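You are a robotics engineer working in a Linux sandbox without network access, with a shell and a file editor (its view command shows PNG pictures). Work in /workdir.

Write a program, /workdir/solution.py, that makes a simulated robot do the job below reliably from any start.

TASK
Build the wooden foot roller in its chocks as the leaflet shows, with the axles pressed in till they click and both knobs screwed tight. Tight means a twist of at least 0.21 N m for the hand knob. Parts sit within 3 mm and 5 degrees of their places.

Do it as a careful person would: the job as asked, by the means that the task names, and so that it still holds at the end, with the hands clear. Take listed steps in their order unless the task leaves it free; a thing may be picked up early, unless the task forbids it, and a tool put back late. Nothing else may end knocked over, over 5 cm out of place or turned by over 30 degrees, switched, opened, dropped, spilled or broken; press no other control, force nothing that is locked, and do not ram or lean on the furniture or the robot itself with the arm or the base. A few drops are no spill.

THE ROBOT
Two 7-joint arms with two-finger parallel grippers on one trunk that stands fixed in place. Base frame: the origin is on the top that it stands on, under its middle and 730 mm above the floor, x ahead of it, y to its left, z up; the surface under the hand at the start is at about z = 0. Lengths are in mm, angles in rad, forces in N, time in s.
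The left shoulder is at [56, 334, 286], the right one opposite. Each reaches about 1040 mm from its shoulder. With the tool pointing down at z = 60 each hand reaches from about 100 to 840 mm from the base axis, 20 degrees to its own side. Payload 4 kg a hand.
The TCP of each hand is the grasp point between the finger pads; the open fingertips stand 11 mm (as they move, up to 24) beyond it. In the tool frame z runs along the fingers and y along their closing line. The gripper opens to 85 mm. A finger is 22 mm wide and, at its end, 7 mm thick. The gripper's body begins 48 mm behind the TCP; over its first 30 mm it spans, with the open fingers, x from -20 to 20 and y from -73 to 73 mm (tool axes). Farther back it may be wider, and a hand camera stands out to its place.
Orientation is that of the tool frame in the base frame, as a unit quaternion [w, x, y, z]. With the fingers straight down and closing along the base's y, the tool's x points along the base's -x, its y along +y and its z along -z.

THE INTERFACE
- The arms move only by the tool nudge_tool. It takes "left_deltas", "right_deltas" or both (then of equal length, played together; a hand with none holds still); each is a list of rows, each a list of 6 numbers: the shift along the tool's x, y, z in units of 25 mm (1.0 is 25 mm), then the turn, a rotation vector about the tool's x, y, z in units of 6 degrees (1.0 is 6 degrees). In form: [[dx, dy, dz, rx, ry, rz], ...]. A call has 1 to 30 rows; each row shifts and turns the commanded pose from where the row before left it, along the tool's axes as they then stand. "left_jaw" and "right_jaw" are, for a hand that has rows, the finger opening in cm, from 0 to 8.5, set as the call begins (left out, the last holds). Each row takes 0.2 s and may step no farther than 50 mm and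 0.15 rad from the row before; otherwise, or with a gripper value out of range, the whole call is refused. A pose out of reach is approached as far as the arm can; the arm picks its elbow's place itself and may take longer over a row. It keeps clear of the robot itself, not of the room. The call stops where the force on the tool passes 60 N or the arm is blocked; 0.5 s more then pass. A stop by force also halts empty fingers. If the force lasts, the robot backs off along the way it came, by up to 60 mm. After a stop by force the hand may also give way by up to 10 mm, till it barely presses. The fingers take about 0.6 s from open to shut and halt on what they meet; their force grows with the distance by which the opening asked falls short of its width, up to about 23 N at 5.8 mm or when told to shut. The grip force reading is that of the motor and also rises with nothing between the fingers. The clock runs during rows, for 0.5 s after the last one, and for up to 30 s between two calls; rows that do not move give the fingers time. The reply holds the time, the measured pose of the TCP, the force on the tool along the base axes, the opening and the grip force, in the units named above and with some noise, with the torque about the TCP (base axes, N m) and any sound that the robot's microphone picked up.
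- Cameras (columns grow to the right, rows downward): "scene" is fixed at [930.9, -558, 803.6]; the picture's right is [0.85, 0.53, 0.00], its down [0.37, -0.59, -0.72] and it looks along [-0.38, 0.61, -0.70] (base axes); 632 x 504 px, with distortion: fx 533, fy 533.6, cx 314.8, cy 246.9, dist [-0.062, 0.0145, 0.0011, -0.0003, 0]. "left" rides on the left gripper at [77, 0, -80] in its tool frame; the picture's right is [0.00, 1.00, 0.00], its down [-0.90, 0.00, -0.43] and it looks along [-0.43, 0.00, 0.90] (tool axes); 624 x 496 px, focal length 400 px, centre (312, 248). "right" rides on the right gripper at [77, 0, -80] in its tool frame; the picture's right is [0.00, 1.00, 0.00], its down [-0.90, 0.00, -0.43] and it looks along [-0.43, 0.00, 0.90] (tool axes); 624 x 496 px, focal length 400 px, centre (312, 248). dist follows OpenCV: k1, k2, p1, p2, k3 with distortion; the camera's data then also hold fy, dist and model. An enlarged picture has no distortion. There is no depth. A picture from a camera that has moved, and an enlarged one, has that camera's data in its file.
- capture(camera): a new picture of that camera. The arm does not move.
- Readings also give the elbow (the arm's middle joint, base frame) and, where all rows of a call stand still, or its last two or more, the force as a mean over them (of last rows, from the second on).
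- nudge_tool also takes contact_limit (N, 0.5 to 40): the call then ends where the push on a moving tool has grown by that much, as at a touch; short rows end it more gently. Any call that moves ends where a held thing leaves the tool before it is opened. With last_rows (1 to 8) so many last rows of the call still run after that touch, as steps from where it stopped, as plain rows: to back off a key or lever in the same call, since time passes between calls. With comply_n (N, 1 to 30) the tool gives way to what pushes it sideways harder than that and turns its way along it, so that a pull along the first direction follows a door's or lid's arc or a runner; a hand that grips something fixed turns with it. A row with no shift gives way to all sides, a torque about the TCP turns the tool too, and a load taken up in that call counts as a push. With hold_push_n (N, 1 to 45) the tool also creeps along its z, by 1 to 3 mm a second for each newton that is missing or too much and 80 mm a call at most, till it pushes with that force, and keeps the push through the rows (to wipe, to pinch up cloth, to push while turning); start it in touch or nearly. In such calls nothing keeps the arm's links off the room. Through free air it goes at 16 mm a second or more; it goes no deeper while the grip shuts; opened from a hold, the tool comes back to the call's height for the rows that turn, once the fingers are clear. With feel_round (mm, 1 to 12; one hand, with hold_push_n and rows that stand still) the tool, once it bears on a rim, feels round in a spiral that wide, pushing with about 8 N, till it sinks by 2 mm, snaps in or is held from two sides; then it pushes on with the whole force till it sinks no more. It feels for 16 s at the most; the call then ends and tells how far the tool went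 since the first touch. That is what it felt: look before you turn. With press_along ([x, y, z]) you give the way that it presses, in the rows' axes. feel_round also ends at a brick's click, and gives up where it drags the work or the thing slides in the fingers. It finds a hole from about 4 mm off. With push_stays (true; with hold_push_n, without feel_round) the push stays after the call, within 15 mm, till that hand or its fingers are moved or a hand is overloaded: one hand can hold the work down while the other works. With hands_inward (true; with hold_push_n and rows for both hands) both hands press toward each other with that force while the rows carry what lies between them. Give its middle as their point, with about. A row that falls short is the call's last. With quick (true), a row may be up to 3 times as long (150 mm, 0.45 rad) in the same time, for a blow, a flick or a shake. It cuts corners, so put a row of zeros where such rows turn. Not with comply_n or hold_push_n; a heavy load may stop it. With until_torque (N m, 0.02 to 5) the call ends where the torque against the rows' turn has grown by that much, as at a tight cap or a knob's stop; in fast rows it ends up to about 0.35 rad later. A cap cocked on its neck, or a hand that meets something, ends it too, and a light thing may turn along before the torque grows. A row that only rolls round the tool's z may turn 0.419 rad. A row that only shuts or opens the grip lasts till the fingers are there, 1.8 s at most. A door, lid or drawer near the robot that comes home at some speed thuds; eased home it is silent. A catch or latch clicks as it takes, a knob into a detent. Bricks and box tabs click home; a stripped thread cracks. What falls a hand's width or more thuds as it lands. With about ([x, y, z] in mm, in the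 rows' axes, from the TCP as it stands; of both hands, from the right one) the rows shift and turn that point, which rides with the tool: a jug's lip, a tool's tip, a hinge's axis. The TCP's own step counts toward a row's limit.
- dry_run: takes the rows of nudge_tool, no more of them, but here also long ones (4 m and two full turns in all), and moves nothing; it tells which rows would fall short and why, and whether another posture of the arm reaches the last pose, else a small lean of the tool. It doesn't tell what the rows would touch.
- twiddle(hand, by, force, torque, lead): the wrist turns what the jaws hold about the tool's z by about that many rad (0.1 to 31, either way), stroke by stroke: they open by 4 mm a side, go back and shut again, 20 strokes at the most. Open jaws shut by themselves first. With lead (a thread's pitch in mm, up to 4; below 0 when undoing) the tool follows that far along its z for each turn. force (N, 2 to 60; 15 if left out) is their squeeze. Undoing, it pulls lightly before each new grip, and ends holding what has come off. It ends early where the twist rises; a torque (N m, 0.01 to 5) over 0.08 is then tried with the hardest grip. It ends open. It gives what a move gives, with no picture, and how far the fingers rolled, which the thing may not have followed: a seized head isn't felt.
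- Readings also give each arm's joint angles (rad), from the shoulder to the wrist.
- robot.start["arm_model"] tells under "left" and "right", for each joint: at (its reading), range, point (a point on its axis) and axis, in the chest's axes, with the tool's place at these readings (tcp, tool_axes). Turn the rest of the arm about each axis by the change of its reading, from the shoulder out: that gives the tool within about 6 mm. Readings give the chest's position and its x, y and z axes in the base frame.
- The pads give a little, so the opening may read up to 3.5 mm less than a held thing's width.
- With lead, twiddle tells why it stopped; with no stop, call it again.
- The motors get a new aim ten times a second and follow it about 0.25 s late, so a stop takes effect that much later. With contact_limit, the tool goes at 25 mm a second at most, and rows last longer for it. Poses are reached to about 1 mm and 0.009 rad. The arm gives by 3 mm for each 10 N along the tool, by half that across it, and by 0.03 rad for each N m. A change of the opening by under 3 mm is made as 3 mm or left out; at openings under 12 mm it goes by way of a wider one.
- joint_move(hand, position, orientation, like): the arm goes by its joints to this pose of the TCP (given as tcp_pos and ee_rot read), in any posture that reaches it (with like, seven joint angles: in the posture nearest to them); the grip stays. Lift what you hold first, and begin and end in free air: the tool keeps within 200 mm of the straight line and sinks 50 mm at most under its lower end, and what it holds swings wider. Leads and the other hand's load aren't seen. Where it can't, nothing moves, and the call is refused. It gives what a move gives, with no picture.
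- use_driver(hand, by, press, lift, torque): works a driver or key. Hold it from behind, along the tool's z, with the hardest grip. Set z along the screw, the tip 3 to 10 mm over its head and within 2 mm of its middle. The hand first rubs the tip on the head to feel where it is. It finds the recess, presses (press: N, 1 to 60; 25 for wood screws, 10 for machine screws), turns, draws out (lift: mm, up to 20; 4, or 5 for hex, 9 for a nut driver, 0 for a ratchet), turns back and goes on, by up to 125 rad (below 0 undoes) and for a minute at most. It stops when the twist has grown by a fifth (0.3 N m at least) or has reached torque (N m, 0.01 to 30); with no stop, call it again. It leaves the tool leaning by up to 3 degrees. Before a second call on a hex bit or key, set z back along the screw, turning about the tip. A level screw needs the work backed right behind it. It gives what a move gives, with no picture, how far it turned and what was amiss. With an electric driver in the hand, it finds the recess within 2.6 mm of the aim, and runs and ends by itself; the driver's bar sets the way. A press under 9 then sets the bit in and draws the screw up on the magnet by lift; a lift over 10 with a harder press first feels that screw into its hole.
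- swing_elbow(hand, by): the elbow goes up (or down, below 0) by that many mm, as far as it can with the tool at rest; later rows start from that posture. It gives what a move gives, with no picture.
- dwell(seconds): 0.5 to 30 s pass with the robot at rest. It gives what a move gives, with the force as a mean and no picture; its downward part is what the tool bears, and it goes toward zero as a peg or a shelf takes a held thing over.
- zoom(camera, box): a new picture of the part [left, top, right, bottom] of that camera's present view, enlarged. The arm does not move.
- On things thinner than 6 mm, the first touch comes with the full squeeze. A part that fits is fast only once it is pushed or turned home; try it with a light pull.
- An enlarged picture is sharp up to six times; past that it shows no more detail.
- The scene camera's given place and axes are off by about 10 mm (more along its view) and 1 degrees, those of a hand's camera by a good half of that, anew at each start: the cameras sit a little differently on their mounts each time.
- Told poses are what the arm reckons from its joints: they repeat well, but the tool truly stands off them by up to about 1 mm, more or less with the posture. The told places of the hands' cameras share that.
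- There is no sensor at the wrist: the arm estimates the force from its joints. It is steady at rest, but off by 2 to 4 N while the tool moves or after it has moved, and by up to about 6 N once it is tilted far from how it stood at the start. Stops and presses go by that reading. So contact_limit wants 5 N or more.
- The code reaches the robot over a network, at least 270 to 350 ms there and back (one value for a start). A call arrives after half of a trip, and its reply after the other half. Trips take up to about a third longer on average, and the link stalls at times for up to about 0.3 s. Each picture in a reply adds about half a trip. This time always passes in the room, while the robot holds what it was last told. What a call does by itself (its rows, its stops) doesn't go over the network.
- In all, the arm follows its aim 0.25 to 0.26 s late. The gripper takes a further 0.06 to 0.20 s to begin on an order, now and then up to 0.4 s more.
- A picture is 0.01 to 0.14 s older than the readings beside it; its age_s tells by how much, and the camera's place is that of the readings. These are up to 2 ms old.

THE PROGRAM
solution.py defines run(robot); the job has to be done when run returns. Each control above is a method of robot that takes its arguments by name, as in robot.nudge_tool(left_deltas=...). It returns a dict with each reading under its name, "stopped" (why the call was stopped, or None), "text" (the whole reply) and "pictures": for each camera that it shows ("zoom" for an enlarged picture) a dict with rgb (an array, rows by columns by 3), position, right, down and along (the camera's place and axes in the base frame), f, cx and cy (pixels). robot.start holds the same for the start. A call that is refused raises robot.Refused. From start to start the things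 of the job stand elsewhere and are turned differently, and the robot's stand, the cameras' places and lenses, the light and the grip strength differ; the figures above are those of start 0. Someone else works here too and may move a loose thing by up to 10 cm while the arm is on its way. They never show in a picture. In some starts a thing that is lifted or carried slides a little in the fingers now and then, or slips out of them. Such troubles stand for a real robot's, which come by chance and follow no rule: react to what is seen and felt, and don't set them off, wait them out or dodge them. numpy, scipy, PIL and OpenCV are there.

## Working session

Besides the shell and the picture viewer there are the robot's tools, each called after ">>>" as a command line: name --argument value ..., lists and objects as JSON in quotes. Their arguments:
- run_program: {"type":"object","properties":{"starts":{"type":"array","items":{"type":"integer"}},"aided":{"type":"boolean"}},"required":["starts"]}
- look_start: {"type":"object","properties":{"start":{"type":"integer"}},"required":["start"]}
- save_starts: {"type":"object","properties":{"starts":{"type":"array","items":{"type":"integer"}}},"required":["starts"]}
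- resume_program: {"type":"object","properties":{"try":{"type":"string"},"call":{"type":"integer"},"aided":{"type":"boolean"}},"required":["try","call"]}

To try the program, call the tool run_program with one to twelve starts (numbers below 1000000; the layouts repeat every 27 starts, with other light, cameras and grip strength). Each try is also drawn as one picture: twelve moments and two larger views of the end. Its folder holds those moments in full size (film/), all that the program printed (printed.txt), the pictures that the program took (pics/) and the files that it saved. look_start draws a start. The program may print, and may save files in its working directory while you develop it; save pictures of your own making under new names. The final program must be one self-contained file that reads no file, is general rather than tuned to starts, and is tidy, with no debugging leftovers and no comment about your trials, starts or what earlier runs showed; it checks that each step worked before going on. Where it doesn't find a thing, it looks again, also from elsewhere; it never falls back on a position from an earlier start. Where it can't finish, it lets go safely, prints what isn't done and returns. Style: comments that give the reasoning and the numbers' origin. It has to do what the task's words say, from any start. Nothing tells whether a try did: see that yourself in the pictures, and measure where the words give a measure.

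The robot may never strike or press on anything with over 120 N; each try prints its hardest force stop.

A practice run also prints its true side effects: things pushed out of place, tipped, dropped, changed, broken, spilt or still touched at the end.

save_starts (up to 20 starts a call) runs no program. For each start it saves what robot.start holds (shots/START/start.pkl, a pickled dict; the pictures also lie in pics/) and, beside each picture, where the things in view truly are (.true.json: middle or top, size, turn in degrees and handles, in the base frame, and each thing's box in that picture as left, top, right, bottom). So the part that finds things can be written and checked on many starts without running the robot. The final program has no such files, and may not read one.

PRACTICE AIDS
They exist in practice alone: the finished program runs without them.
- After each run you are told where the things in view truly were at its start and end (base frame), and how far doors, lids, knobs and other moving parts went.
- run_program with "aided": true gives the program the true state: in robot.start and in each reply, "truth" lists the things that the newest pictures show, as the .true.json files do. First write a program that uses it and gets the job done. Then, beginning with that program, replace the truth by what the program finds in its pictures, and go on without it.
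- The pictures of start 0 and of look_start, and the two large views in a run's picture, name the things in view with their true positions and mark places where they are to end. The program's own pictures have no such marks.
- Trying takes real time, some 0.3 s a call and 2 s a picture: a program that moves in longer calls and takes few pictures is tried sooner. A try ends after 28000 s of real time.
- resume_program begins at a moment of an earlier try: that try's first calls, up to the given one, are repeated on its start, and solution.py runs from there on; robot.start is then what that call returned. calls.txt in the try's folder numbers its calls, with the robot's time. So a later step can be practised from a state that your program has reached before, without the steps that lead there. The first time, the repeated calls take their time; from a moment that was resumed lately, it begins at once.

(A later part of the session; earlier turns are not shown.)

```bash
cd /workdir && cat src/50_job*
```

```text
# ---------------------------------------------------------------------------
# The job
# ---------------------------------------------------------------------------

class Job:
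    """What is known of the kit, and the steps that build it."""

    def __init__(self, robot):
        self.robot = robot
        self.arms = [Arm(robot, "left"), Arm(robot, "right")]
        self.arm = self.arms[0]      # the one at work; the other is parked
        self.open = [slot for slots in STEPS.values() for slot in slots]
        self.parts = []              # the loose round parts, with the axles in the stand
        self.stand = self.top = None
        self.emptied = set()         # the stand's holes that were seen empty
        self.failed = []             # (a part's middle, the yaw) of the grips that came to nothing

    @property
    def base(self):
        return self.arm.rail

    def run(self):
        for arm in self.arms:
            arm.go_home()
        for arm in self.arms:
            self.use(arm).calibrate()
        surveyed, detours = False, 0
        while self.open:
            slots = next(left for left in ([s for s in step if s in self.open] for step in STEPS.values()) if left)
            before = len(self.open)
            try:
                if not surveyed:
                    self.survey(detours)
                    surveyed = True
                self.advance(slots)
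            except Setback as setback:
                print(f"Setback: {setback}.")
                surveyed = False
                self.let_go()
            # Mending one drop may take six rounds that fit nothing: to make room, to shove, to shift and to turn a part.
            detours = detours + 1 if len(self.open) == before else 0
            if detours >= 15:
                raise Trouble("fifteen tries in a row have fitted nothing")

    def use(self, arm):
        if arm is not self.arm:
            self.arm.park()
            self.arm = arm
        return arm

    def other(self, arm):
        return self.arms[arm is self.arms[0]]

    def let_go(self):
        """Frees both hands, setting down what they hold, and brings the arms back to their known posture."""
        for arm in sorted(self.arms, key=lambda arm: arm.load is not None):
            self.arm = arm
            for careful in (True, True, False):
                try:
                    if arm.load is not None and careful:
                        self.put_down([arm])
                    elif arm.load is not None:   # with no better place, it is lowered where it is
                        arm.touches(at_height(arm.aim, MAT_TOP))
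                    if arm.gap < 60:
                        arm.release(round(arm.gap) + 10)
                    arm.go_home()
                    break
                except Setback as setback:
                    print(f"Setback: {setback}.")

    # ----- What stands where -----

    def ground(self):
        bars = [(Rail(self.base.point(*place, CHOCKS_TOP), self.base.angle), size) for place, size in CHOCKS]
        bars += [(self.base, RAIL_SIZE), (self.stand, STAND_SIZE), (self.top, RAIL_SIZE)]
        return Ground(self.base, [Block(place, size) for place, size in bars if place is not None])

    def round_things(self, but=None):
        """The rods, and the round parts both fitted and loose, as blocks."""
        fitted = [slot for slots in STEPS.values() for slot in slots if slot not in self.open and slot.kind != "rail"]
        parts = self.parts + [Part(s.kind, self.base.point(s.place, 0, s.bottom + SIZES[s.kind][1] / 2)) for s in fitted]
        rods = [Block(Rail(self.base.point(place, 0, ROD_TOP), 0), radius=4) for place in (-ROD_PLACE, ROD_PLACE)]
        return rods + [Block.of(part) for part in parts if part is not but]

    def blocks(self, but=None):
        """All that is known to stand on the mat."""
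        return [bar for bar in self.ground().bars if bar.place is not but] + self.round_things(but)

    def missing(self):
        """How many parts of each kind are still needed and haven't been found."""
        found = [part.kind for part in self.parts] + ["rail"] * (self.top is not None)
        return collections.Counter(slot.kind for slot in self.open) - collections.Counter(found)

    def survey(self, detours):
        """Looks along the mat with both hands and, if parts are missing then, along both its edges too.

        After each setback it looks from other places than before.
        """
        views, shift = [], (0, -40, 25, -20)[detours % 4]
        for rows in ((0,), (-150, 170)):
            for arm in (self.arm, self.other(self.arm)):
                self.use(arm)
                for row, ahead in enumerate(rows):
                    # A view shows 290 mm of the mat's length, so that each part shows in two at least.
                    for along in (440, 330, 220, 110, 0)[::-1 if row else 1]:
                        arm.travel(arm.rail.point(arm.side * (along + shift), ahead + shift, 310), arm.side * 90, jaw=85)
                        views.append(arm.look())
            self.take_stock(views)
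            if not self.missing():
                return
        for kind, count in self.missing().items():
            if kind in SIZES:
                self.parts += lying_parts(views, self.ground(), kind, self.round_things(), count, [place for place, _ in self.failed])

    def take_stock(self, views):
        if STEPS["top rail"][0] in self.open:
            self.top = find_bar(views, self.base, RAIL_SIZE, RAIL_TOP, [])
        loose_top = [(self.top, RAIL_SIZE)] if self.top else []
        self.stand = find_bar(views, self.base, STAND_SIZE, STAND_TOP, loose_top) or self.stand
        ground = self.ground()
        self.parts = upright_parts(views, ground, bores) + upright_parts(views, ground, black_spots, 7.0)
        if self.stand is not None and self.missing()["axle"]:
            for view in views:
                self.emptied.update(empty_holes(view, self.stand, STAND_PLACES))
            self.parts += [Part("axle", self.stand.point(place, 0, AXLE_TOP - SIZES["axle"][1] / 2))
                           for place in STAND_PLACES if place not in self.emptied]
        if self.missing()["axle"]:   # a dropped one may land on its flat end and stay standing
            axles = upright_parts(views, Ground(self.base, []), axle_tops, least=3)
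            self.parts += [axle for axle in axles if self.stand_place(axle) is None][:self.missing()["axle"]]

    # ----- Choosing a grip -----

    def yaw_at_rail(self, arm, rail):
        """The fingers close across the rail, where no neighbour stands."""
        return rail.angle - 90 + arm.side * 90

    def fitters(self, slot):
        """The arms that reach over this slot with the part in the hand."""
        z = {"axle": 125, "spacer": 270}.get(slot.kind, 205)
        return [arm for arm in self.arms if arm.reaches(arm.rail.point(slot.place, 0, z))]

    def ranked(self, grips):
        """Those of some grips on one part that are in reach and leave the hand room, best first."""
        good, ground, blocks = [], self.ground(), grips and self.blocks(but=grips[0].part)
        for grip in grips:
            arm, pos = grip.arm, grip.place(ground)
            if pos is not None and arm.reaches(pos + 50 * UP, grip.yaw, grip.tilt):
                grip.cost = crowding(self.base, blocks, pos, grip.yaw, grip.tilt, grip.jaw) + 20 * (arm is not self.arm)
                grip.cost += grip.flaw + 0.03 * abs(grip.yaw - arm.side * 90) + 0.1 * (abs(grip.tilt) + abs(grip.tilt + grip.turn))
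                if np.isfinite(grip.cost):
                    grip.cost += 15 * hidden(blocks, grip.part.top, pos, grip.yaw, grip.tilt)
                    grip.cost += 25 * sum(level(middle - grip.part.middle) < 12 and abs(wrap(yaw - grip.yaw)) < 35
                                          for middle, yaw in self.failed)
                    good.append(grip)
        return sorted(good, key=lambda grip: grip.cost)

    def choose(self, slots):
        """The best (grip, slot) by which one arm takes an upright part straight to its place, or None."""
        options = []
        for part, arm in itertools.product(self.parts, self.arms):
            places = [slot for slot in slots if slot.kind == part.kind and arm in self.fitters(slot)]
            if places and part.upright:
                along = self.base.local(part.middle)[0]
                for grip, slot in itertools.product(self.ranked(upright_grips(arm, part, [0]))[:1], places):
                    # Each side has the parts for its own half; those near the middle, in reach of both arms, go last.
                    cost = grip.cost + 100 * (along * slot.place < 0) - 0.03 * arm.side * (along + slot.place)
                    options.append((cost, grip, slot))
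        return min(options, key=lambda option: option[0])[1:] if options else None

    def righting_grips(self, part):
        """The grips that bring a part a step nearer to standing where it can be taken, best first."""
        if part.upright:
            return self.ranked([grip for arm in self.arms for grip in upright_grips(arm, part, [0, 15, -15, 27, -27, 38])])
        if part.lying and not self.ground().is_flat_under(part):   # how steeply it leans isn't known
            return []
        if part.kind == "axle":   # near its flat end, so that the other hand has room on its top
            return self.ranked([grip for arm in self.arms for grip in pinches(arm, part, [0]) if grip.along <= -40])
        return self.ranked([grip for arm in self.arms for grip in turning_grips(arm, part)])

    def shifting_grips(self, part):
        """The grips by which a lying part can be lifted as it is, to be laid flat elsewhere, best first."""
        tilts = (0, 20, -20) if part.kind == "axle" else (0, 15, -15, 27, -27, 38)
        return self.ranked([grip for arm in self.arms for grip in pinches(arm, part, tilts)]) if part.lying else []

    # ----- Taking and setting down -----

    def sight(self, part):
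        """Measures a part anew from where the hand is, as somebody may have moved it."""
        view, place = self.arm.look(), self.stand_place(part)
        if part.kind == "knob":
            seen = sight_knob(view, self.ground(), part)
        elif part.lying:
            seen = sight_lying(view, self.ground(), part, self.round_things(but=part))[1]
        elif place is not None:
            self.emptied.update(empty_holes(view, self.stand, [place]))
            stand = None if place in self.emptied else refine_bar([view], self.stand, STAND_SIZE)
            seen = stand and Part("axle", stand.point(place, 0, part.middle[2]))
        else:
            seen = sight_upright(view, part)
        if seen is None:
            raise Setback(f"the {part.kind} part is not where it was seen")
        part.middle, part.axis = seen.middle, seen.axis

    def stand_place(self, part):
        """The place along the stand of the hole in which an axle stands; None for any other part."""
        places = STAND_PLACES if self.stand is not None and part.kind == "axle" and part.upright else ()
        return next((place for place in places if level(self.stand.point(place) - part.middle) < 12), None)

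    def take(self, grip):
        """Takes a part and lifts it. False if a close look shows that it rests otherwise than the grip was made for."""
        arm, part, ground, planned = self.use(grip.arm), grip.part, self.ground(), grip.part.axis
        by_outline, place = part.lying or part.kind == "knob", self.stand_place(part)
        self.failed.append((part.middle, grip.yaw))
        if by_outline:   # which is plainest from straight above; a tilt brings that well into the picture
            arm.travel(part.middle + 275 * UP - tool_axes(grip.yaw, 15) @ CAMERA_POS, grip.yaw, 15, 85)
        else:
            arm.travel(grip.place(ground) + UP * (110 if part.kind == "axle" else 90), grip.yaw, grip.tilt, grip.jaw)
        self.sight(part)
        if part.lying:
            grip.yaw += wrap(bearing(part.axis) - bearing(planned))
        if part.axis @ planned < 0.9 or not self.ranked([grip]):
            return False
        if by_outline:
            arm.travel(grip.place(ground) + 140 * UP, grip.yaw, grip.tilt, grip.jaw)
        arm.descend(grip.place(ground) - grip.sink * UP)
        arm.close_on(grip.width)
        self.failed.pop()
        self.parts.remove(part)
        taken_at, rot = arm.pos, tool_axes(grip.yaw, grip.tilt)
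        axis = part.axis if part.kind in ONE_WAY_UP or not grip.turn else unit(grip.yaw) * np.sign(grip.tilt)
        arm.load = Load(part.kind, (part.middle - taken_at) @ rot, axis @ rot, grip.tilt + grip.turn)
        arm.rise(arm.aim[2] + 25, step=8)
        arm.rise(arm.travel_height(), rest=1)
        if place is not None:   # the hole that an axle leaves tells best where it stood
            self.emptied.add(place)
            for hole in holes_near(arm.look(), self.stand, [place], STAND_HOLE_RADIUS).values():
                arm.load.middle[0] = at_height(hole - taken_at, 0) @ rot[:, 0]
        return True

    def free_spots(self, takers):
        """Places on the mat with room round them that the working arm and one of these reach, best first."""
        spots = mat_grid(self.base, MAT_TOP, 25.0).reshape(-1, 3)
        spots = spots[self.base.covers(spots, MAT_SIZE, -45)]
        room = np.min([block.beside(spots) for block in self.blocks()], 0)
        cost = 0.1 * np.linalg.norm(spots - self.arm.aim, axis=1) - np.minimum(room, 90)
        return [spots[i] for i in np.argsort(cost)
                if room[i] > 35 and all(any(arm.reaches(at_height(spots[i], 200)) for arm in arms) for arms in (takers, [self.arm]))]

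    def resting_places(self, takers):
        """The ways to set the working hand's load down, as (the part as it then rests, TCP, yaw), best first."""
        arm, load, blocks, ground, ways = self.arm, self.arm.load, self.blocks(), self.ground(), []
        for rank, spot in enumerate(self.free_spots(takers)[:60:3]):
            for yaw in arm.side * np.arange(30.0, 271, 20):
                middle, axis, pos = load.resting(spot, yaw)
                part = Part(load.kind, middle, axis)
                cost = crowding(self.base, blocks, pos, yaw, load.tilt, arm.gap + 16) + rank + 0.03 * abs(yaw - arm.yaw)
                if not part.upright:   # laid along the mat, it suits the leaning hands best
                    room = min(block.beside(part.spine()).min() for block in blocks) - part.radius
                    cost += 30 * abs(axis[0]) if room > 15 and ground.height(part.spine()).min() > 0 else np.inf
                if np.isfinite(cost) and arm.reaches(pos + 150 * UP, yaw, load.tilt):
                    ways.append((cost, part, pos, yaw))
        return [way[1:] for way in sorted(ways, key=lambda way: way[0])]

    def put_down(self, takers):
        """Sets the working hand's load down on a free spot where one of these arms can take it again."""
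        arm, load, part = self.arm, self.arm.load, None
< truncated lines 269-305 >
...art):
        """The pushes, as (length, direction), after which a hemmed-in part could be taken, shortest first.

        A long part slides along itself; a short one is pushed along the base rail, which is what hems it in.
        """
        ground, lanes = self.ground(), []
        line = part.axis if part.lying and part.length > 60 else unit(self.base.angle)
        walls = [block for block in self.blocks(but=part) if block.top > ground.height(part.middle)]
        stood = part.middle
        for way in (line, -line):
            for length in range(30, 241, 30):
                part.middle = stood + length * way
                if not self.base.covers(part.middle, MAT_SIZE) or min(wall.beside(part.middle + part.extent(way) * way) for wall in walls) < 1:
                    break
                if self.shifting_grips(part) or self.righting_grips(part):
                    lanes.append((length + 15, way))
                    break
        part.middle = stood
        return sorted(lanes, key=lambda lane: lane[0])

    def shove(self, part):
        """Pushes a part clear with the shut fingers, if there is room for that; a new look round must follow."""
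        blocks, floor = self.blocks(but=part), self.ground().height(part.middle)
        for (length, way), aside, tilt, arm in itertools.product(self.lanes(part), (0, 10, -10), (0, -12, -24), self.arms):
            for yaw in yaws_at(arm, bearing(way) + 90, 180):
                rot = tool_axes(yaw, tilt)
                tip = part.middle - part.extent(way) * way - 18 * way + aside * np.cross(UP, way)
                start = at_height(tip, floor + 3.5 + 11 * abs(rot[2, 0])) - fingertip(0) * rot[:, 2]
                lane = [start + distance * way for distance in np.linspace(0, length + 10, 8)]
                if all(arm.reaches(p + 50 * UP, yaw, tilt) and np.isfinite(crowding(self.base, blocks, p, yaw, tilt, 0)) for p in lane):
                    self.use(arm).travel(start + 140 * UP, yaw, tilt, 0)
                    arm.descend(start - 2.5 * UP)
                    arm.touches(lane[-1] - 2.5 * UP, 15)
                    raise Setback(f"the {part.kind} part had to be pushed clear")

    def fetch(self, parts):
        """Does one step towards standing one of these parts where it can be taken well. False if there is no room."""
        for ways in (self.righting_grips, self.shifting_grips):
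            grips = [grip for part in parts for grip in ways(part)[:20]]
            for grip in sorted(grips, key=lambda grip: grip.cost + 0.2 * level(grip.part.middle - grip.arm.shoulder)):
                if self.use(grip.arm).can_take(grip.place(self.ground()), grip.yaw, grip.tilt):
                    slot = next(slot for slot in self.open if slot.kind == grip.part.kind)
                    if not self.take(grip):
                        return True
                    if slot.kind == "axle" and ways == self.righting_grips and not grip.tilt:
                        if grip.part.lying:
                            self.hand_over()
                        self.fit(slot)
                    else:
                        self.put_down(self.fitters(slot))
                    return True
        for part in parts:
            if part.lying or part.kind != "axle":
                self.shove(part)
        return False

    def grip_top_rail(self):
        """Closes a hand on the top rail as near its middle as there is room, and tells how far from there that is."""
        if self.top is None:
            raise Setback("the top rail is missing")
        arm = self.use(min(self.arms, key=lambda arm: level(self.top.middle - arm.shoulder) - 60 * (arm is self.arm)))
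        arm.travel(self.top.point(-arm.side * 30, 0, 260), self.yaw_at_rail(arm, self.top), jaw=85)
        top = find_top_rail(arm.look())
        if top is None:
            raise Setback("the top rail is not where it was seen")
        self.top, yaw, jaw = top, self.yaw_at_rail(arm, top), RAIL_SIZE[1] + 10
        blocks = self.blocks(but=top)
        # The fingertips end 4 mm over the mat. Beside the rollers there may be room for the hand at the rail's ends only.
        ways = [(crowding(self.base, blocks, top.point(along, 0, RAIL_TOP + 9), yaw, 0, jaw) + 0.6 * abs(along), along)
                for along in range(-130, 131, 10)]
        cost, along = min(ways)
        if not np.isfinite(cost):
            raise Setback("there is no room to take the top rail")
        arm.travel(top.point(along, 0, 170), yaw, jaw=jaw)
        arm.descend(top.point(along, 0, RAIL_TOP + 9))
        holes = holes_near(arm.look(), top, TOP_PLACES, TOP_HOLE_RADIUS)
        if len(holes) < 2 or level(Rail.through(list(holes), list(holes.values())).point(along) - top.point(along)) > 4:
            raise Setback("the top rail is not where it was seen")
        self.top = Rail.through(list(holes), list(holes.values()))
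        arm.close_on(RAIL_SIZE[1])
        return along

    def draw_top_rail(self):
        """Draws the gripped top rail 25 mm farther from the base rail, and lets go of it."""
        away = 25 * np.sign(self.base.local(self.top.middle)[1]) * unit(self.base.angle - 90)
        self.arm.move(self.arm.aim + away, step=5, loaded=True)
        self.top = Rail(self.top.middle + away, self.top.angle)
        self.arm.set_jaw(RAIL_SIZE[1] + 10)

    def make_room(self, part, others):
        """Moves the top rail if it lies beside a hemmed-in part and has room on the mat, else the part's nearest neighbour."""
        if (STEPS["top rail"][0] in self.open and self.top and self.top.covers(part.middle, RAIL_SIZE, 45)
                and self.base.covers(self.top.middle, MAT_SIZE, -40)):
            self.grip_top_rail()
            self.draw_top_rail()
            raise Setback(f"the top rail had to be drawn clear of the {part.kind} part")
        others = sorted(others, key=lambda other: level(other.middle - part.middle))
        if not self.fetch([other for other in others[:1] if level(other.middle - part.middle) < 150]):
            raise Setback(f"there is no room to take the {part.kind} part")

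    # ----- Fitting -----

    def lower(self, place, rim, bottom):
        """Brings the load over a place on the base rail, past the height `rim`, till it is felt to rest at `bottom`."""
        arm, load, width = self.arm, self.arm.load, self.arm.gap
        yaw = self.yaw_at_rail(arm, arm.rail)
        target = load.resting(arm.rail.point(place, 0, bottom), yaw)[2]
        # A lower roller has to slide down the last 30 mm by itself, as the axle's top would meet the palm.
        short = max(0.0, rim + 4 - PALM - target[2])
        try:
            arm.travel(target + UP * (rim - bottom + load.slide + 8), yaw)
            return self.tap_home(target, rim - bottom, short if short > 8 else -12)
        except Setback:
            if arm.load is not None or level(arm.pos - target) > 6:
                raise
        # It slipped out right over its place and may have fallen home, so the fingers feel for it there.
        arm.set_jaw(round(width) + 16)
        arm.descend(target + (short - 2) * UP)
        arm.close_on(width)
        arm.load = load

    def tap_home(self, target, depth, end):
        """Taps till the load goes in by its depth, going no lower than `end` over the TCP's target.

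        Sliding it about would tilt it in the fingers. The touches on the rim tell how far it has slid down in them.
        """
        arm, load, clicks, margin = self.arm, self.arm.load, self.arm.clicks, min(SLIDE, depth / 2)
        rim, last, again = depth, None, None
        for along, across in TAPS[:1] + TAPS:
            spot = target + along * unit(arm.yaw) + across * unit(arm.yaw + 90) if again is None else again
            arm.move(at_height(spot, arm.aim[2]))
            touched = arm.touches(spot + end * UP, speed=25 if depth > 40 else 10)
            for _ in range(3):   # it may bind on the way, and goes on from where the stop has eased the hand to
                if touched and SLIDE < arm.pos[2] - target[2] < depth - 5:
                    touched = arm.touches(at_height(arm.aim, target[2] + end), 12)
            if not touched and end < 0:
                raise Setback(f"there is nothing for the {load.kind} part to rest on")
            height = arm.pos[2] - target[2]
            if not touched or arm.clicks > clicks or height < rim - depth + margin:
                return
            if load.kind == "axle" and last is None:   # the touch gave its tip's height, so one picture gives its place
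                arm.rise(arm.travel_height(), rest=1)
                tip = held_tip(arm.look(), target[2] + height - RAIL_TOP)
                target = target + (0 if tip is None else tip - load.middle[0]) * unit(arm.yaw)
            again = last if height > rim + depth - margin else None   # then the last tap was in after all
            rim, last = height if height > rim - 2.5 else rim, spot
            arm.rise(target[2] + rim + min(depth, 11) + 3)
        raise Setback(f"the {load.kind} part won't go on")

    def is_down(self, along, z):
        """Presses with the shut fingers on what has been fitted, harder if need be; True if its top is at this height."""
        arm = self.arm
        seat = arm.rail.point(along, 0, z + fingertip(0))
        arm.travel(seat + 25 * UP, arm.yaw, jaw=0)
        for _ in range(2):
            if not arm.touches(seat - 14 * UP, 12):
                raise Setback("a part that was just fitted is not there")
            if arm.pos[2] < seat[2] + 2.5:
                return True
        return False

    def advance(self, slots):
        """Fits a part in one of these slots, or does what has to come first."""
        needed = [part for part in self.parts if any(slot.kind == part.kind for slot in self.open)]
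        # What has fallen on the rail or against the chocks would be hemmed in by the next parts.
        if self.fetch([part for part in needed if self.base.covers(part.middle, CHOCKS_SIZE, 18)]):
            return
        if slots[0].kind == "rail":
            return self.fit_top_rail(slots[0])
        choice, parts = self.choose(slots), [part for part in needed if any(slot.kind == part.kind for slot in slots)]
        if choice is not None:
            if self.take(choice[0]):
                self.fit(choice[1])
        elif not parts:
            self.emptied.clear()   # a dropped axle may have fallen back into the stand
            raise Setback("parts are missing: " + ", ".join(f"{count} {kind}" for kind, count in self.missing().items()))
        elif not self.fetch(parts):
            self.make_room(parts[0], [part for part in needed if part not in parts])

    def fit(self, slot):
        if slot.kind == "axle":
            self.press_axle(slot)
        elif slot.kind == "knob":
            self.lower(slot.place, ROD_TOP, ROD_TOP - KNOB_CUP)
            self.screw_knob(slot)
        else:
            self.lower(slot.place, ROD_TOP if slot.kind == "spacer" else AXLE_TOP, slot.bottom)
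        self.arm.release(2 * SIZES[slot.kind][0] + 16)
        if slot.kind == "knob" and not self.is_down(slot.place, slot.bottom + SIZES["knob"][1]):
            raise Trouble("a knob has jammed on its thread")
        self.open.remove(slot)

    def press_axle(self, slot):
        """Presses in steps of some 7 N, with the palm once the pads slip, till it clicks.

        It clicks only if it stands straight. It can lean only along the pads, so the hand tries other places that way.
        """
        arm, before = self.arm, self.arm.clicks
        self.lower(slot.place, RAIL_TOP, slot.bottom + 1)
        over = arm.aim
        for aside in (0, 2.5, -2.5, 5, -5):
            arm.move(at_height(over + aside * unit(arm.yaw), arm.aim[2]), loaded=True)
            while arm.clicks == before and arm.read("ft_force")[2] < 44:
                arm.rise(arm.aim[2] - 4, loaded=True)
                if arm.pos[2] < AXLE_TOP - PALM - 4:
                    raise Setback("an axle has toppled in the fingers")
            arm.rise(arm.pos[2] + 1, loaded=True)
            if arm.clicks > before:
                return
        raise Setback("an axle won't click")

    def screw_knob(self, slot):
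        """Runs the knob down its thread, about six turns, and then measures how tight it is."""
        arm = self.arm
        over, yaw = arm.rail.point(slot.place), arm.yaw
        arm.load = None   # the rod holds it from here on
        for _ in range(6):
            arm.call("twiddle", hand=arm.hand, by=25, lead=THREAD_PITCH, torque=0.35, force=15)
            tight = arm.said("rose to the torque")
            arm.adopt()
            arm.move(at_height(over, max(arm.aim[2], slot.bottom + SIZES["knob"][1] + 2)), yaw, 0, jaw=48, rest=1)
            if tight and self.twist() > 0.28:
                return
        raise Trouble("a knob won't come tight")

    def twist(self):
        """The twist (N m) that the knob bears: it is turned on with the hardest grip, up to 0.4 or till the pads slip.

        Single readings wander by 0.15 N m, so three are averaged, and the aim lies well over the 0.21 asked for.
        """
        arm, yaw = self.arm, self.arm.yaw
        arm.set_jaw(0)
        slack = []
        for _ in range(3):
            arm.move(rest=3, loaded=True)
            slack.append(arm.read("moment")[2])
        twists = []
        while len(twists) < 3 or (len(twists) < 15 and np.mean(twists[-3:]) < 0.4):
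            arm.move(yaw=arm.yaw - 1.5, rest=3, loaded=True)
            twists.append(arm.read("moment")[2] - np.mean(slack))
        arm.set_jaw(48)
        arm.move(yaw=yaw)
        return float(np.mean(twists[-3:]))

    def fit_top_rail(self, slot):
        if abs(self.grip_top_rail()) > 20:   # too far from its middle to lift it: it is drawn clear and taken anew
            return self.draw_top_rail()
        arm = self.arm
        arm.load = Load("rail", (self.top.middle - UP * RAIL_THICKNESS / 2 - arm.pos) @ tool_axes(arm.yaw), -UP)
        arm.rise(arm.aim[2] + 25, step=8)
        self.lower(slot.place, ROD_TOP, slot.bottom)
        arm.release(RAIL_SIZE[1] + 20)
        # It is pressed down between the axles: at its middle and, if it hangs on a rod, at both ends too.
        if not any(self.is_down(along, slot.bottom + RAIL_THICKNESS) and abs(along) < PITCH for along in (20, 100, -100, -20)):
            raise Trouble("the top rail won't go down")
        self.top = Rail(self.base.point(0, 0, slot.bottom + RAIL_THICKNESS), self.base.angle)
        self.open.remove(slot)


def run(robot):
    job = Job(robot)
    try:
        job.run()
    except (Trouble, Setback, robot.Refused) as trouble:
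        undone = [name for name, slots in STEPS.items() if any(slot in job.open for slot in slots)]
        print(f"Not finished, as {trouble}. Not done: {', '.join(undone)}.")
        job.let_go()
    else:
        job.arm.park()
        print("The foot roller is built.")
```

```bash
cd /workdir && sed -n 262,310p src/50_job.py; cat src/00_head.py; cat dev/ed.py; cat build.sh
```

```text
                if np.isfinite(cost) and arm.reaches(pos + 150 * UP, yaw, load.tilt):
                    ways.append((cost, part, pos, yaw))
        return [way[1:] for way in sorted(ways, key=lambda way: way[0])]

    def put_down(self, takers):
        """Sets the working hand's load down on a free spot where one of these arms can take it again."""
        arm, load, part = self.arm, self.arm.load, None
        if load.kind == "rail":   # back where it came from
            yaw = self.yaw_at_rail(arm, self.top)
            pos = load.resting(at_height(self.top.middle, MAT_TOP), yaw)[2]
        else:
            if load.kind == "axle" and abs(load.axis[2]) > 0.5:   # it can't stand on the mat, so it is laid over
                load.tilt = 45
            for part, pos, yaw in self.resting_places(takers)[:60]:
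                if arm.can_take(pos, yaw, load.tilt) and (not part.lying or self.righting_grips(part)):
                    break
            else:
                raise Setback(f"there is no free spot for the {load.kind} part")
        arm.travel(pos + 30 * UP, yaw, load.tilt)
        arm.touches(pos - 10 * UP)
        arm.release(round(arm.gap) + 16)
        self.parts += [part] if part else []
        arm.rise(arm.aim[2] + 50, step=15)

    def hand_over(self):
        """Passes an axle that was pinched as it lay to the other hand, which takes it by its top as from the stand.

        Both hands lean outward by 45 degrees and so stand at right angles; the taker's camera is underneath.
        """
        giver, taker, load = self.arm, self.other(self.arm), self.arm.load
        half, depth = SIZES["axle"][1] / 2, PALM - 3
        giver.travel(giver.rail.point(giver.side * 30, -60, 330), *((giver.side * 90, 45) if load.axis[0] > 0 else (giver.side * 270, -45)))
        top = giver.pos + giver.rot @ (load.middle + half * load.axis)
        top = taker.rail.point(*giver.rail.local(top), top[2])   # each arm has its own measure of the rail
        way = tool_axes(taker.side * 270, -45)[:, 2]
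        taker.travel(top - 50 * way, taker.side * 270, -45, 24)
        taker.touches(top + depth * way)
        taker.close_on(2 * SIZES["axle"][0])
        taker.load, giver.load = Load("axle", [0, 0, half - depth], -UP), None
        giver.set_jaw(30)
        giver.move(giver.aim - 80 * giver.aim_rot[:, 2], loaded=True)
        self.use(taker)

    def lanes(self, part):
        """The pushes, as (length, direction), after which a hemmed-in part could be taken, shortest first.

        A long part slides along itself; a short one is pushed along the base rail, which is what hems it in.
        """
        ground, lanes = self.ground(), []
"""Builds the wooden foot roller as its leaflet shows.

Lengths are in mm and angles in degrees, in the robot's base frame, unless a name or a comment says otherwise.
"""
import collections
import functools
import itertools

import cv2
import numpy as np
from scipy import ndimage
from scipy.optimize import least_squares
from scipy.spatial.transform import Rotation

# ---------------------------------------------------------------------------
# The kit. Its sizes are measured from pictures; where things stand is found anew each time.
# ---------------------------------------------------------------------------

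MAT_TOP = 12.0
MAT_SIZE = (856.0, 316.0)          # the chocks are screwed to the middle of the mat's board
CHOCKS_SIZE = (312.0, 74.0)
CHOCKS_TOP = 22.0
CHOCKS = (((0, -30), (312, 14)), ((-138, 0), (36, 74)), ((138, 0), (36, 74)))   # (along, ahead) and size: open in front
RAIL_SIZE = (284.0, 46.0)
RAIL_THICKNESS = 16.0
RAIL_TOP = MAT_TOP + RAIL_THICKNESS
PITCH = 40.0
AXLE_PLACES = (-80.0, -40.0, 0.0, 40.0, 80.0)
ROD_PLACE = 122.0
TOP_PLACES = (-ROD_PLACE,) + AXLE_PLACES + (ROD_PLACE,)
BASE_HOLE_RADIUS = 4.0
TOP_HOLE_RADIUS = 4.55
BORE_RADIUS = 4.3
ROD_TOP = 152.0
AXLE_TOP = 136.0                   # the same in the stand and, pressed home, in the rail
STAND_SIZE = (220.0, 37.0)
STAND_TOP = 36.0
STAND_HOLE_RADIUS = 4.4
STAND_PLACES = (-90.0, -45.0, 0.0, 45.0, 90.0)

# The round parts, each with its radius and its length.
SIZES = {"ribbed": (16.0, 46.0), "studded": (16.0, 46.0), "waisted": (16.0, 46.0), "spacer": (10.0, 94.0),
         "knob": (16.0, 24.0), "axle": (4.0, 120.0)}
ONE_WAY_UP = ("knob", "axle")      # a knob's top is domed, an axle's tapered; the others fit either way
RIB_PITCH = 7.2

# The leaflet's steps 2 to 7. A slot is a kind of part, its place along the base rail and the height of its underside.
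Slot = collections.namedtuple("Slot", "kind place bottom")
LOWER_ROLLERS = ("ribbed", "studded", "waisted", "studded", "ribbed")
UPPER_ROLLERS = ("studded", "ribbed", "waisted", "ribbed", "studded")
SPACER_TOP = RAIL_TOP + SIZES["spacer"][1]
STEPS = {
    "axles": [Slot("axle", place, AXLE_TOP - SIZES["axle"][1]) for place in AXLE_PLACES],
    "lower rollers": [Slot(kind, place, RAIL_TOP) for kind, place in zip(LOWER_ROLLERS, AXLE_PLACES)],
    "upper rollers": [Slot(kind, place, RAIL_TOP + SIZES[kind][1]) for kind, place in zip(UPPER_ROLLERS, AXLE_PLACES)],
    "spacers": [Slot("spacer", place, RAIL_TOP) for place in (-ROD_PLACE, ROD_PLACE)],
    "top rail": [Slot("rail", 0.0, SPACER_TOP)],
    "knobs": [Slot("knob", place, SPACER_TOP + RAIL_THICKNESS) for place in (-ROD_PLACE, ROD_PLACE)],
}
KNOB_CUP = 6.7                     # how far a rod goes into a knob before their threads meet
THREAD_PITCH = 1.25                # M8

UP = np.array([0.0, 0.0, 1.0])
GREEN = 0.17   # log(green / red) is 0.2 to 0.45 on the mat, about 0 on the knobs and under 0 on all else

# ---------------------------------------------------------------------------
# The hand, in its tool frame
# ---------------------------------------------------------------------------

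CAMERA_POS = np.array([77.0, 0.0, -79.4])
CAMERA_AXES = Rotation.from_euler("zy", [90, -25.48], degrees=True).as_matrix()   # right, down, along
PALM = 48.0                        # how far behind the TCP the body begins
WRIST = 310.0                      # how far behind the TCP the wrist bends
GRIP_DEPTH = 16.0                  # how far beyond the TCP the pads take a part: 8 mm short of their ends
SLIDE = 24.0                       # how far a part is allowed to have slid down in the fingers

# A bore finds its rod from 1 mm off. If it misses, it is tapped on at these offsets along and across the pads: a
# hexagonal net of 1.5 mm, nearest first, and longer along the pads, where the fingers don't centre a part.
TAPS = sorted(((1.5 * i + 0.75 * (j % 2), 1.3 * j) for i in range(-6, 7) for j in range(-3, 4)),
              key=lambda tap: np.hypot(tap[0] / 2, tap[1]))[:45]


def fingertip(gap):
    """How far the fingertips stand beyond the TCP: they swing on 57 mm links, from 11 mm when wide open."""
    return float(np.sqrt(57.15 ** 2 - (gap / 2 - 5.1) ** 2) - 32.2)


def finger_hulls(gap):
    """The corners of the fingers and their links, as four convex pieces."""
    g, tip = gap / 2, fingertip(gap)
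    knuckle = 60 + 0.155 * gap
    finger = [(11, g, tip), (11, g + 7, tip), (11, g + 15, tip - 36), (11, g, tip - 38)]
    links = [(13, g, tip - 38), (13, g + 15, tip - 36), (14, g + 32, tip - 42), (16, knuckle, -78), (20, 8, -78),
             (20, g - 2, tip - 46)]
    return [np.array([(sx * x, sy * y, z) for x, y, z in piece for sx in (-1, 1)], float)
            for piece in (finger, links) for sy in (-1, 1)]


def sub(path,old,new,count=1):
    s=open(path).read(); assert old in s,(path,old[:60]); open(path,'w').write(s.replace(old,new,count))
def between(path,a,b,new):
    s=open(path).read(); i=s.index(a); j=s.index(b,i) if b else len(s); open(path,'w').write(s[:i]+new+s[j:])
H,V,P,A,R,J=[f'/workdir/src/{n}.py' for n in('00_head','10_view','20_parts','30_arm','40_room','50_job')]
#!/bin/bash
# build.sh [extra dev files...]  -> solution.py
cd /workdir; cat src/*.py "$@" > solution.py; python3 -m py_compile solution.py && wc -l solution.py
```

```bash
cd /workdir && cat dev/mock.py | head -150; cat dev/log.py; cat dev/main.py; cat dev/ev.sh
```

```text
# control-flow test of solution.py with a kinematic mock and a simple world (vision results patched). args: layout seed p_touch p_slip
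import sys,os,pickle,json,numpy as np,tempfile,copy
from scipy.spatial.transform import Rotation as Ro
arg=lambda i,d:type(d)(sys.argv[i]) if len(sys.argv)>i else d
n=arg(1,0); rng=np.random.default_rng(arg(2,0)); P=arg(3,0.); PS=arg(4,0.)
os.chdir(tempfile.mkdtemp()); G={'__name__':'sol'}; exec(compile(open('/workdir/solution.py').read(),'solution.py','exec'),G); globals().update({k:v for k,v in G.items() if not k.startswith('__') and k not in('print',)})
th={}
for c in ['scene','left','right']:
    for t in json.load(open(f'/workdir/shots/{n}/pics/000_{c}.true.json'))['things']: th[(t['name'],tuple(t['centre']))]=t
T=list(th.values()); sp=[t['centre'] for t in T if t['name']=='spacer']; base=Rail([sp[0][0]-100,np.mean(sp,0)[1],28],90)
tr=[t for t in T if 'holes' in t['name']][0]; stand=Rail(base.point(-300,-95,36),90)
W=[Part(t['name'].split()[0],t['centre'],unit(t['yaw']+90.) if t['tilt']>45 else UP) for t in T if 'roller' in t['name'] or t['name']=='spacer']+[Part('knob',base.point(350,-90,24)),Part('knob',base.point(400,130,24))]
W+=[Part('axle',stand.point(p,0,76)) for p in STAND_PLACES]; held={}
def frames():
    f=sys._getframe()
    while f: yield f; f=f.f_back
def job(): return next(f.f_locals['self'] for f in frames() if isinstance(f.f_locals.get('self'),Job))
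def local(fn,name): return next((f.f_locals.get(name) for f in frames() if f.f_code.co_name==fn),None)
def drop(kind,p):
    j=job(); g=j.ground()
    for _ in range(300):
        q=Part(kind,p+np.r_[rng.normal(0,40+_/4,2),0],unit(rng.uniform(0,360)) if rng.random()<.7 or kind=='axle' else UP*(rng.choice([1,-1]) if kind=='knob' else 1))
        if kind=='axle' and rng.random()<.4: q=Part(kind,base.point(rng.uniform(-80,60),rng.choice([-41,-60,-83])),unit(90.))
        q.middle[2]=g.height(q.middle)+(q.radius if q.lying else q.length/2); pts=q.spine() if q.lying else q.middle[None]
        if base.covers(q.middle,MAT_SIZE) and min(b.beside(pts).min() for b in j.round_things())>q.radius: break
    W.append(q); print('  DROP',kind,np.round(base.local(q.middle)),int(q.middle[2]),q.axis.round(1))
class M:
    class Refused(Exception): pass
    def __init__(s):
        s.start=pickle.load(open(f'/workdir/shots/{n}/start.pkl','rb')); s.st={k:v for k,v in s.start.items() if k not in('pictures','arm_model')}; s.n=0
    def rep(s,**k): s.n+=1; return {'truth':T,**s.st,'time':0.,'text':'heard: snap rose to the torque every row is in reach','stopped':None,'pictures':{},**k}
    def nudge_tool(s,**k):
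        h='left' if 'left_deltas' in k else 'right'; p=np.array(s.st[h+'_tcp_pos'],float); R=Ro.from_quat(np.roll(s.st[h+'_ee_rot'],-1)); assert 1<=len(k[h+'_deltas'])<=30
        for r in k[h+'_deltas']:
            r=np.array(r); assert np.linalg.norm(r[:3])<=2 and np.linalg.norm(r[3:])*6<=8.59,r
            p+=R.apply(r[:3]*25); R=R*Ro.from_rotvec(r[3:]*6,degrees=True)
        s.st[h+'_tcp_pos']=p.tolist(); s.st[h+'_ee_rot']=np.roll(R.as_quat(),1).tolist(); s.st[h+'_moment']=[0,0,0.5*np.any(np.array(k[h+'_deltas'])[:,5])]; R=R.as_matrix()
        if local('shove','lane') and k.get('contact_limit')==15:
            q=min(W,key=lambda q:level(q.middle-local('shove','part').middle)); q.middle=q.middle+local('shove','length')*local('shove','way'); print('  shove',local('shove','length'),local('shove','aside'),local('shove','tilt'))
        if h+'_jaw' in k:
            assert 0<=k[h+'_jaw']<=8.5; w=local('close_on','width') or 0; gr=local('take','grip')
            if w and gr:
                q=min(W,key=lambda q:level(q.middle-gr.part.middle)); W.remove(q); held[h]=(q.kind,(q.middle-p)@R,q.axis@R)
                if not q.upright or gr.tilt: print('  take',h,q.kind,'yaw',round(gr.yaw),'tilt',gr.tilt,'turn',gr.turn,'along',gr.along,'ends' if gr.by_ends else '','cost',round(gr.cost))
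            elif w and local('hand_over','load'):
                o=[x for x in held][0]; kind,m,a=held.pop(o); Ro_=Ro.from_quat(np.roll(s.st[o+'_ee_rot'],-1)); held[h]=(kind,(s.st[o+'_tcp_pos']+Ro_.apply(m)-p)@R,Ro_.apply(a)@R); print('  handed',np.round(held[h][1:],1).tolist())
            elif w and local('lower','load'): w=0
            elif k[h+'_jaw'] and h in held and not local('twist','arm') and not local('screw_knob','arm'):
                kind,m,a=held.pop(h); q=Part(kind,p+R@m,R@a)
                if kind not in ONE_WAY_UP and q.axis[2]<-.5: q.axis=-q.axis
                if local('put_down','load'):
                    if kind=='axle' and not q.lying: q.axis=unit(bearing(q.axis))
                    print('  put',kind,np.round(base.local(q.middle)),round(q.middle[2]),q.axis.round(1)); q.middle[2]=12+(q.radius if q.lying else q.length/2); W.append(q)
                elif local('t2','yaw') is not None: drop(kind,p)
                else: assert q.upright and min(level(q.middle-base.point(x)) for x in TOP_PLACES)<3,(q.middle,q.axis)
            elif k[h+'_jaw'] and local('screw_knob','arm'): held.pop(h,None)
            s.st[h+'_finger_gap']=k[h+'_jaw']*10 or w
        elif h in held and rng.random()<PS and not local('screw_knob','arm') and not local('press_axle','before') is None or (h in held and h+'_jaw' not in k and not local('screw_knob','arm') and rng.random()<PS):
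            drop(held.pop(h)[0],p); s.st[h+'_finger_gap']=0.; return s.rep(stopped='x',text='the held thing left the tool')
        if 'contact_limit' in k and local('tap_home','arm') and p[2]<local('lower','target')[2]+(D:=local('tap_home','depth')*(rng.random()<10*P)):
            s.st[h+'_tcp_pos'][2]=local('lower','target')[2]+D; return s.rep(stopped='x',text='as much as was asked')
        if 'contact_limit' in k and local('is_down','seat') is not None:
            s.st[h+'_tcp_pos'][2]=local('is_down','seat')[2]; return s.rep(stopped='x',text='as much as was asked')
        if 'contact_limit' in k and rng.random()<P: return s.rep(stopped='x',text='as much as was asked')
        return s.rep()
    def joint_move(s,hand,position,orientation,like): s.st[hand+'_tcp_pos']=position; s.st[hand+'_ee_rot']=orientation; return s.rep()
    def dry_run(s,**k): assert len(list(k.values())[0])<=30; return s.rep()
    def twiddle(s,**k): return s.rep()
    def dwell(s,**k): return s.rep()
    def capture(s,camera):
        if camera=="scene": return s.rep(truth=T)
        R=Ro.from_quat(np.roll(s.st[camera+'_ee_rot'],-1)).as_matrix(); A=R@CAMERA_AXES
        return s.rep(pictures={camera:{**s.start['pictures'][camera],'position':np.array(s.st[camera+'_tcp_pos'])+R@CAMERA_POS,'right':A[:,0],'down':A[:,1],'along':A[:,2]}})
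done=set()
def both(name,f):
    o=G[name]
    def g(*a,**k):
        if name not in done and name!='lying_parts': done.add(name); o(*a,**k)
        return f(*a,**k)
    G[name]=g
cp=copy.deepcopy
def at(p):
    q=[q for q in W if q.kind==p.kind and level(q.middle-p.middle)<15]; return cp(q[0]) if q else None
def sl(v,g,p,b):
    q=at(p)
    if q and q.kind not in ONE_WAY_UP and q.axis@p.axis<0: q.axis=-q.axis
    return 1,q
both('upright_parts',lambda v,g,f,*a,**k:[cp(p) if p.kind!='knob' else Part('knob',at_height(p.middle,g.height(p.middle)+12)) for p in W if {'bores':p.upright and p.kind not in('axle','knob'),'black_spots':p.kind=='knob','axle_tops':p.upright and p.kind=='axle'}[f.__name__]])
both('lying_parts',lambda v,g,kind,b,c,d:[Part(kind,p.middle,unit(bearing(p.axis)%180)) for p in W if p.kind==kind and p.lying])
both('find_base_rail',lambda v:base); both('adjust_camera',lambda v,r,f:(f,r,6,.1))
both('find_bar',lambda v,b,size,top,o:(job().top or Rail(at_height(tr['centre'],28),tr['yaw'])) if top==28 else stand)
both('refine_bar',lambda v,b,s:b); both('sight_upright',lambda v,p:at(p) if rng.random()>P/4 else None); both('find_top_rail',lambda v:job().top)
both('held_tip',lambda v,d:None); both('sight_lying',sl); both('sight_knob',lambda v,g,p:at(p))
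both('holes_near',lambda v,r,pl,rad:{p:r.point(p) for p in pl if rad!=STAND_HOLE_RADIUS or not any(q.upright and level(q.middle-r.point(p))<3 for q in W)})
_f=Job.fetch; said=set()
def f2(self,parts):
    r=_f(self,parts)
    for p in parts:
        t=f"  STUCK {p.kind} {np.round(base.local(p.middle))} {p.axis.round(1)} near {[(q.kind,np.round(base.local(q.middle)).tolist()) for q in self.parts if q is not p and level(q.middle-p.middle)<130]} open {len(self.open)}"
        if not r and t not in said: said.add(t); print(t)
    return r
Job.fetch=f2
m=M(); G['run'](m); print(m.n,'calls',os.getcwd())


# ---- development only: logging wrapper ----
import pickle
from PIL import Image
_LOG=open('log.txt','w')
def log(*a): _LOG.write(" ".join(map(str,a))+"\n"); _LOG.flush()
_call=Arm.call
def _c(self,control,**k):
    _call(self,control,**k); L=self.reply; h=self.hand
    import inspect
    fr=[f.function for f in inspect.stack(0)[1:7] if f.function not in('move','call','run','_c','<module>','_run_code','_run_module_as_main')][:3]
    extra=[l.replace('the force on the tool changed by as much as was asked','TOUCH').split('; the commanded pose')[0][:300] for l in L['text'].split('\n') if l and not l.startswith(('left_','right_','chest','time')) and 'allow' not in l]
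    o={a:b for a,b in k.items() if not a.endswith('deltas') and a not in('hand','like','orientation','position')}
    log(f"{L['time']:.1f} {h[0]} {'<'.join(fr)} {control if control!='nudge_tool' else ''} {o or ''} -> {self.pos.round(1).tolist()} y{wrap(bearing(self.rot[:,1])-90):.1f} F{L[h+'_ft_force']} gap {L[h+'_finger_gap']} {extra or ''}")
Arm.call=_c
_N=[0]
class _Rob:
    def __init__(s,r): s._r=r; s.start=r.start if 'arm_model' in r.start and 'left' in (r.start.get('pictures') or {}) else {**r.start,**{k:v for k,v in pickle.load(open('/workdir/shots/0/start.pkl','rb')).items() if k in('arm_model','pictures')}}; s.Refused=r.Refused; s.truth=r.start.get('truth'); s.pic=None
    def __getattr__(s,n):
        f=getattr(s._r,n)
        def g(**k):
            r=f(**k)
            if r.get('truth') is not None: s.truth=r['truth']
            if r.get('pictures'): s.pic=list(r['pictures'].values())[0]
            return r
        return g
_look=Arm.look
def _l(self,*a,**k):
    v=_look(self,*a,**k); p=self.robot.pic; _N[0]+=1; name=f'v{_N[0]:03d}'
    import inspect
    tag=inspect.stack(0)[1].function
    Image.fromarray(p['rgb']).save(name+'.png')
    d={k:x for k,x in p.items() if k!='rgb'}
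    d.update(state={k:x for k,x in self.reply.items() if k not in('pictures','text','arm_model')},truth=self.robot.truth,hand=self.hand,fix=self.fix.copy(),tag=tag,
             rail=None if self.rail is None else (self.rail.middle,self.rail.angle))
    pickle.dump(d,open(name+'.pkl','wb')); log('   PIC',name,tag); v.name=name; v.truth=self.robot.truth
    return v
Arm.look=_l
def scene(robot,P,name,w=60):
    sc=robot.start['pictures'].get('scene') or robot.capture(camera='scene')['pictures']['scene']
    q=np.array(P)-sc['position']; d=q@sc['along']
    u,v=q@sc['right']/d*sc['f']+sc['cx'],q@sc['down']/d*sc['f']+sc['cy']
    r=robot.zoom(camera='scene',box=[int(b) for b in(max(u-w,0),max(v-w*.8,0),min(u+w,630),min(v+w*.8,500))])
    Image.fromarray(r['pictures']['zoom']['rgb']).save(name+'.png'); return r.get('truth')

_run=run
_print=print
def print(*a): _print(*a); log('PRINT',*a)
def _wrap(name,show):
    f=getattr(Job,name)
    def g(self,*a,**k):
        r=f(self,*a,**k); log('##',name,show(self,r,*a)); return r
    setattr(Job,name,g)
_pp=lambda p:f"{p.kind}{p.middle.round(1).tolist()}{'' if p.upright else p.axis.round(2).tolist()}"
_wrap('survey',lambda s,r,*a:f"{[_pp(p) for p in s.parts]} stand {s.stand and (s.stand.middle.round(1),s.stand.angle)} top {s.top and (s.top.middle.round(1),s.top.angle)} missing {dict(s.missing())}")
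_wrap('choose',lambda s,r,*a:r and f"{r[0].arm.hand} {_pp(r[0].part)} cost {r[0].cost:.0f} yaw {r[0].yaw} {r[1]}")
_wrap('sight',lambda s,r,p:_pp(p))
_wrap('take',lambda s,r,g:f"{r} {g.arm.hand} yaw {g.yaw:.0f} tilt {g.tilt} turn {g.turn} along {g.along} ends {g.by_ends} cost {g.cost:.0f} load {s.arm.load and s.arm.load.middle.round(1)}")
_wrap('is_down',lambda s,r,*a:f'{r} {s.arm.pos[2]-fingertip(0):.1f}')
_th=Job.tap_home
def _t2(self,target,depth,end):
    arm=self.arm; t=arm.touches; H=[]; kind=arm.load.kind
    def t3(*a,**k):
        r=t(*a,**k); H.append(f'{arm.pos[2]-target[2]:.0f}'+'~'*(not r)); return r
    arm.touches=t3
    try: return _th(self,target,depth,end)
    finally: del arm.touches; log('## taps',kind,*H,(arm.pos-target).round(1)[:2])
Job.tap_home=_t2
_wrap('twist',lambda s,r:r)
_wrap('put_down',lambda s,r,*a:_pp(s.parts[-1]))
def run(robot):
    _run(_Rob(robot))
# ev.sh RUN [from] [to] : the events of a run, compact
grep -n -E '^(##|PRINT|STATE)|heard|out of reach|feel_round<' runs/$1/log.txt | python3 -c "
import sys,re
L=[l.rstrip() for l in sys.stdin]; out=[]
for l in L:
    n=int(l.split(':')[0])
    if not int('${2:-0}')<=n<=int('${3:-99999}'): continue
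    if '## survey' in l:
        P=re.findall(r\"'(\w+\[[^']*)'\",l); l=f'{n}:survey {len(P)} '+' '.join(p for p in P if '][' in p or abs(float(p.split(',')[2].strip(' ]'))-{'axl':76,'spa':59,'kno':24}.get(p[:3],35))>1)+' '+l[l.index('missing'):]
    if '## choose' in l: continue
    if l.endswith('turn 0 along -1.0 ends False cost 0') : continue
    l=re.sub(r'\{.*?\} ->|F\[.*?\]|## |the commanded.*','',l) if 'survey' not in l else l
    print(l[:${4:-170}])
"
```

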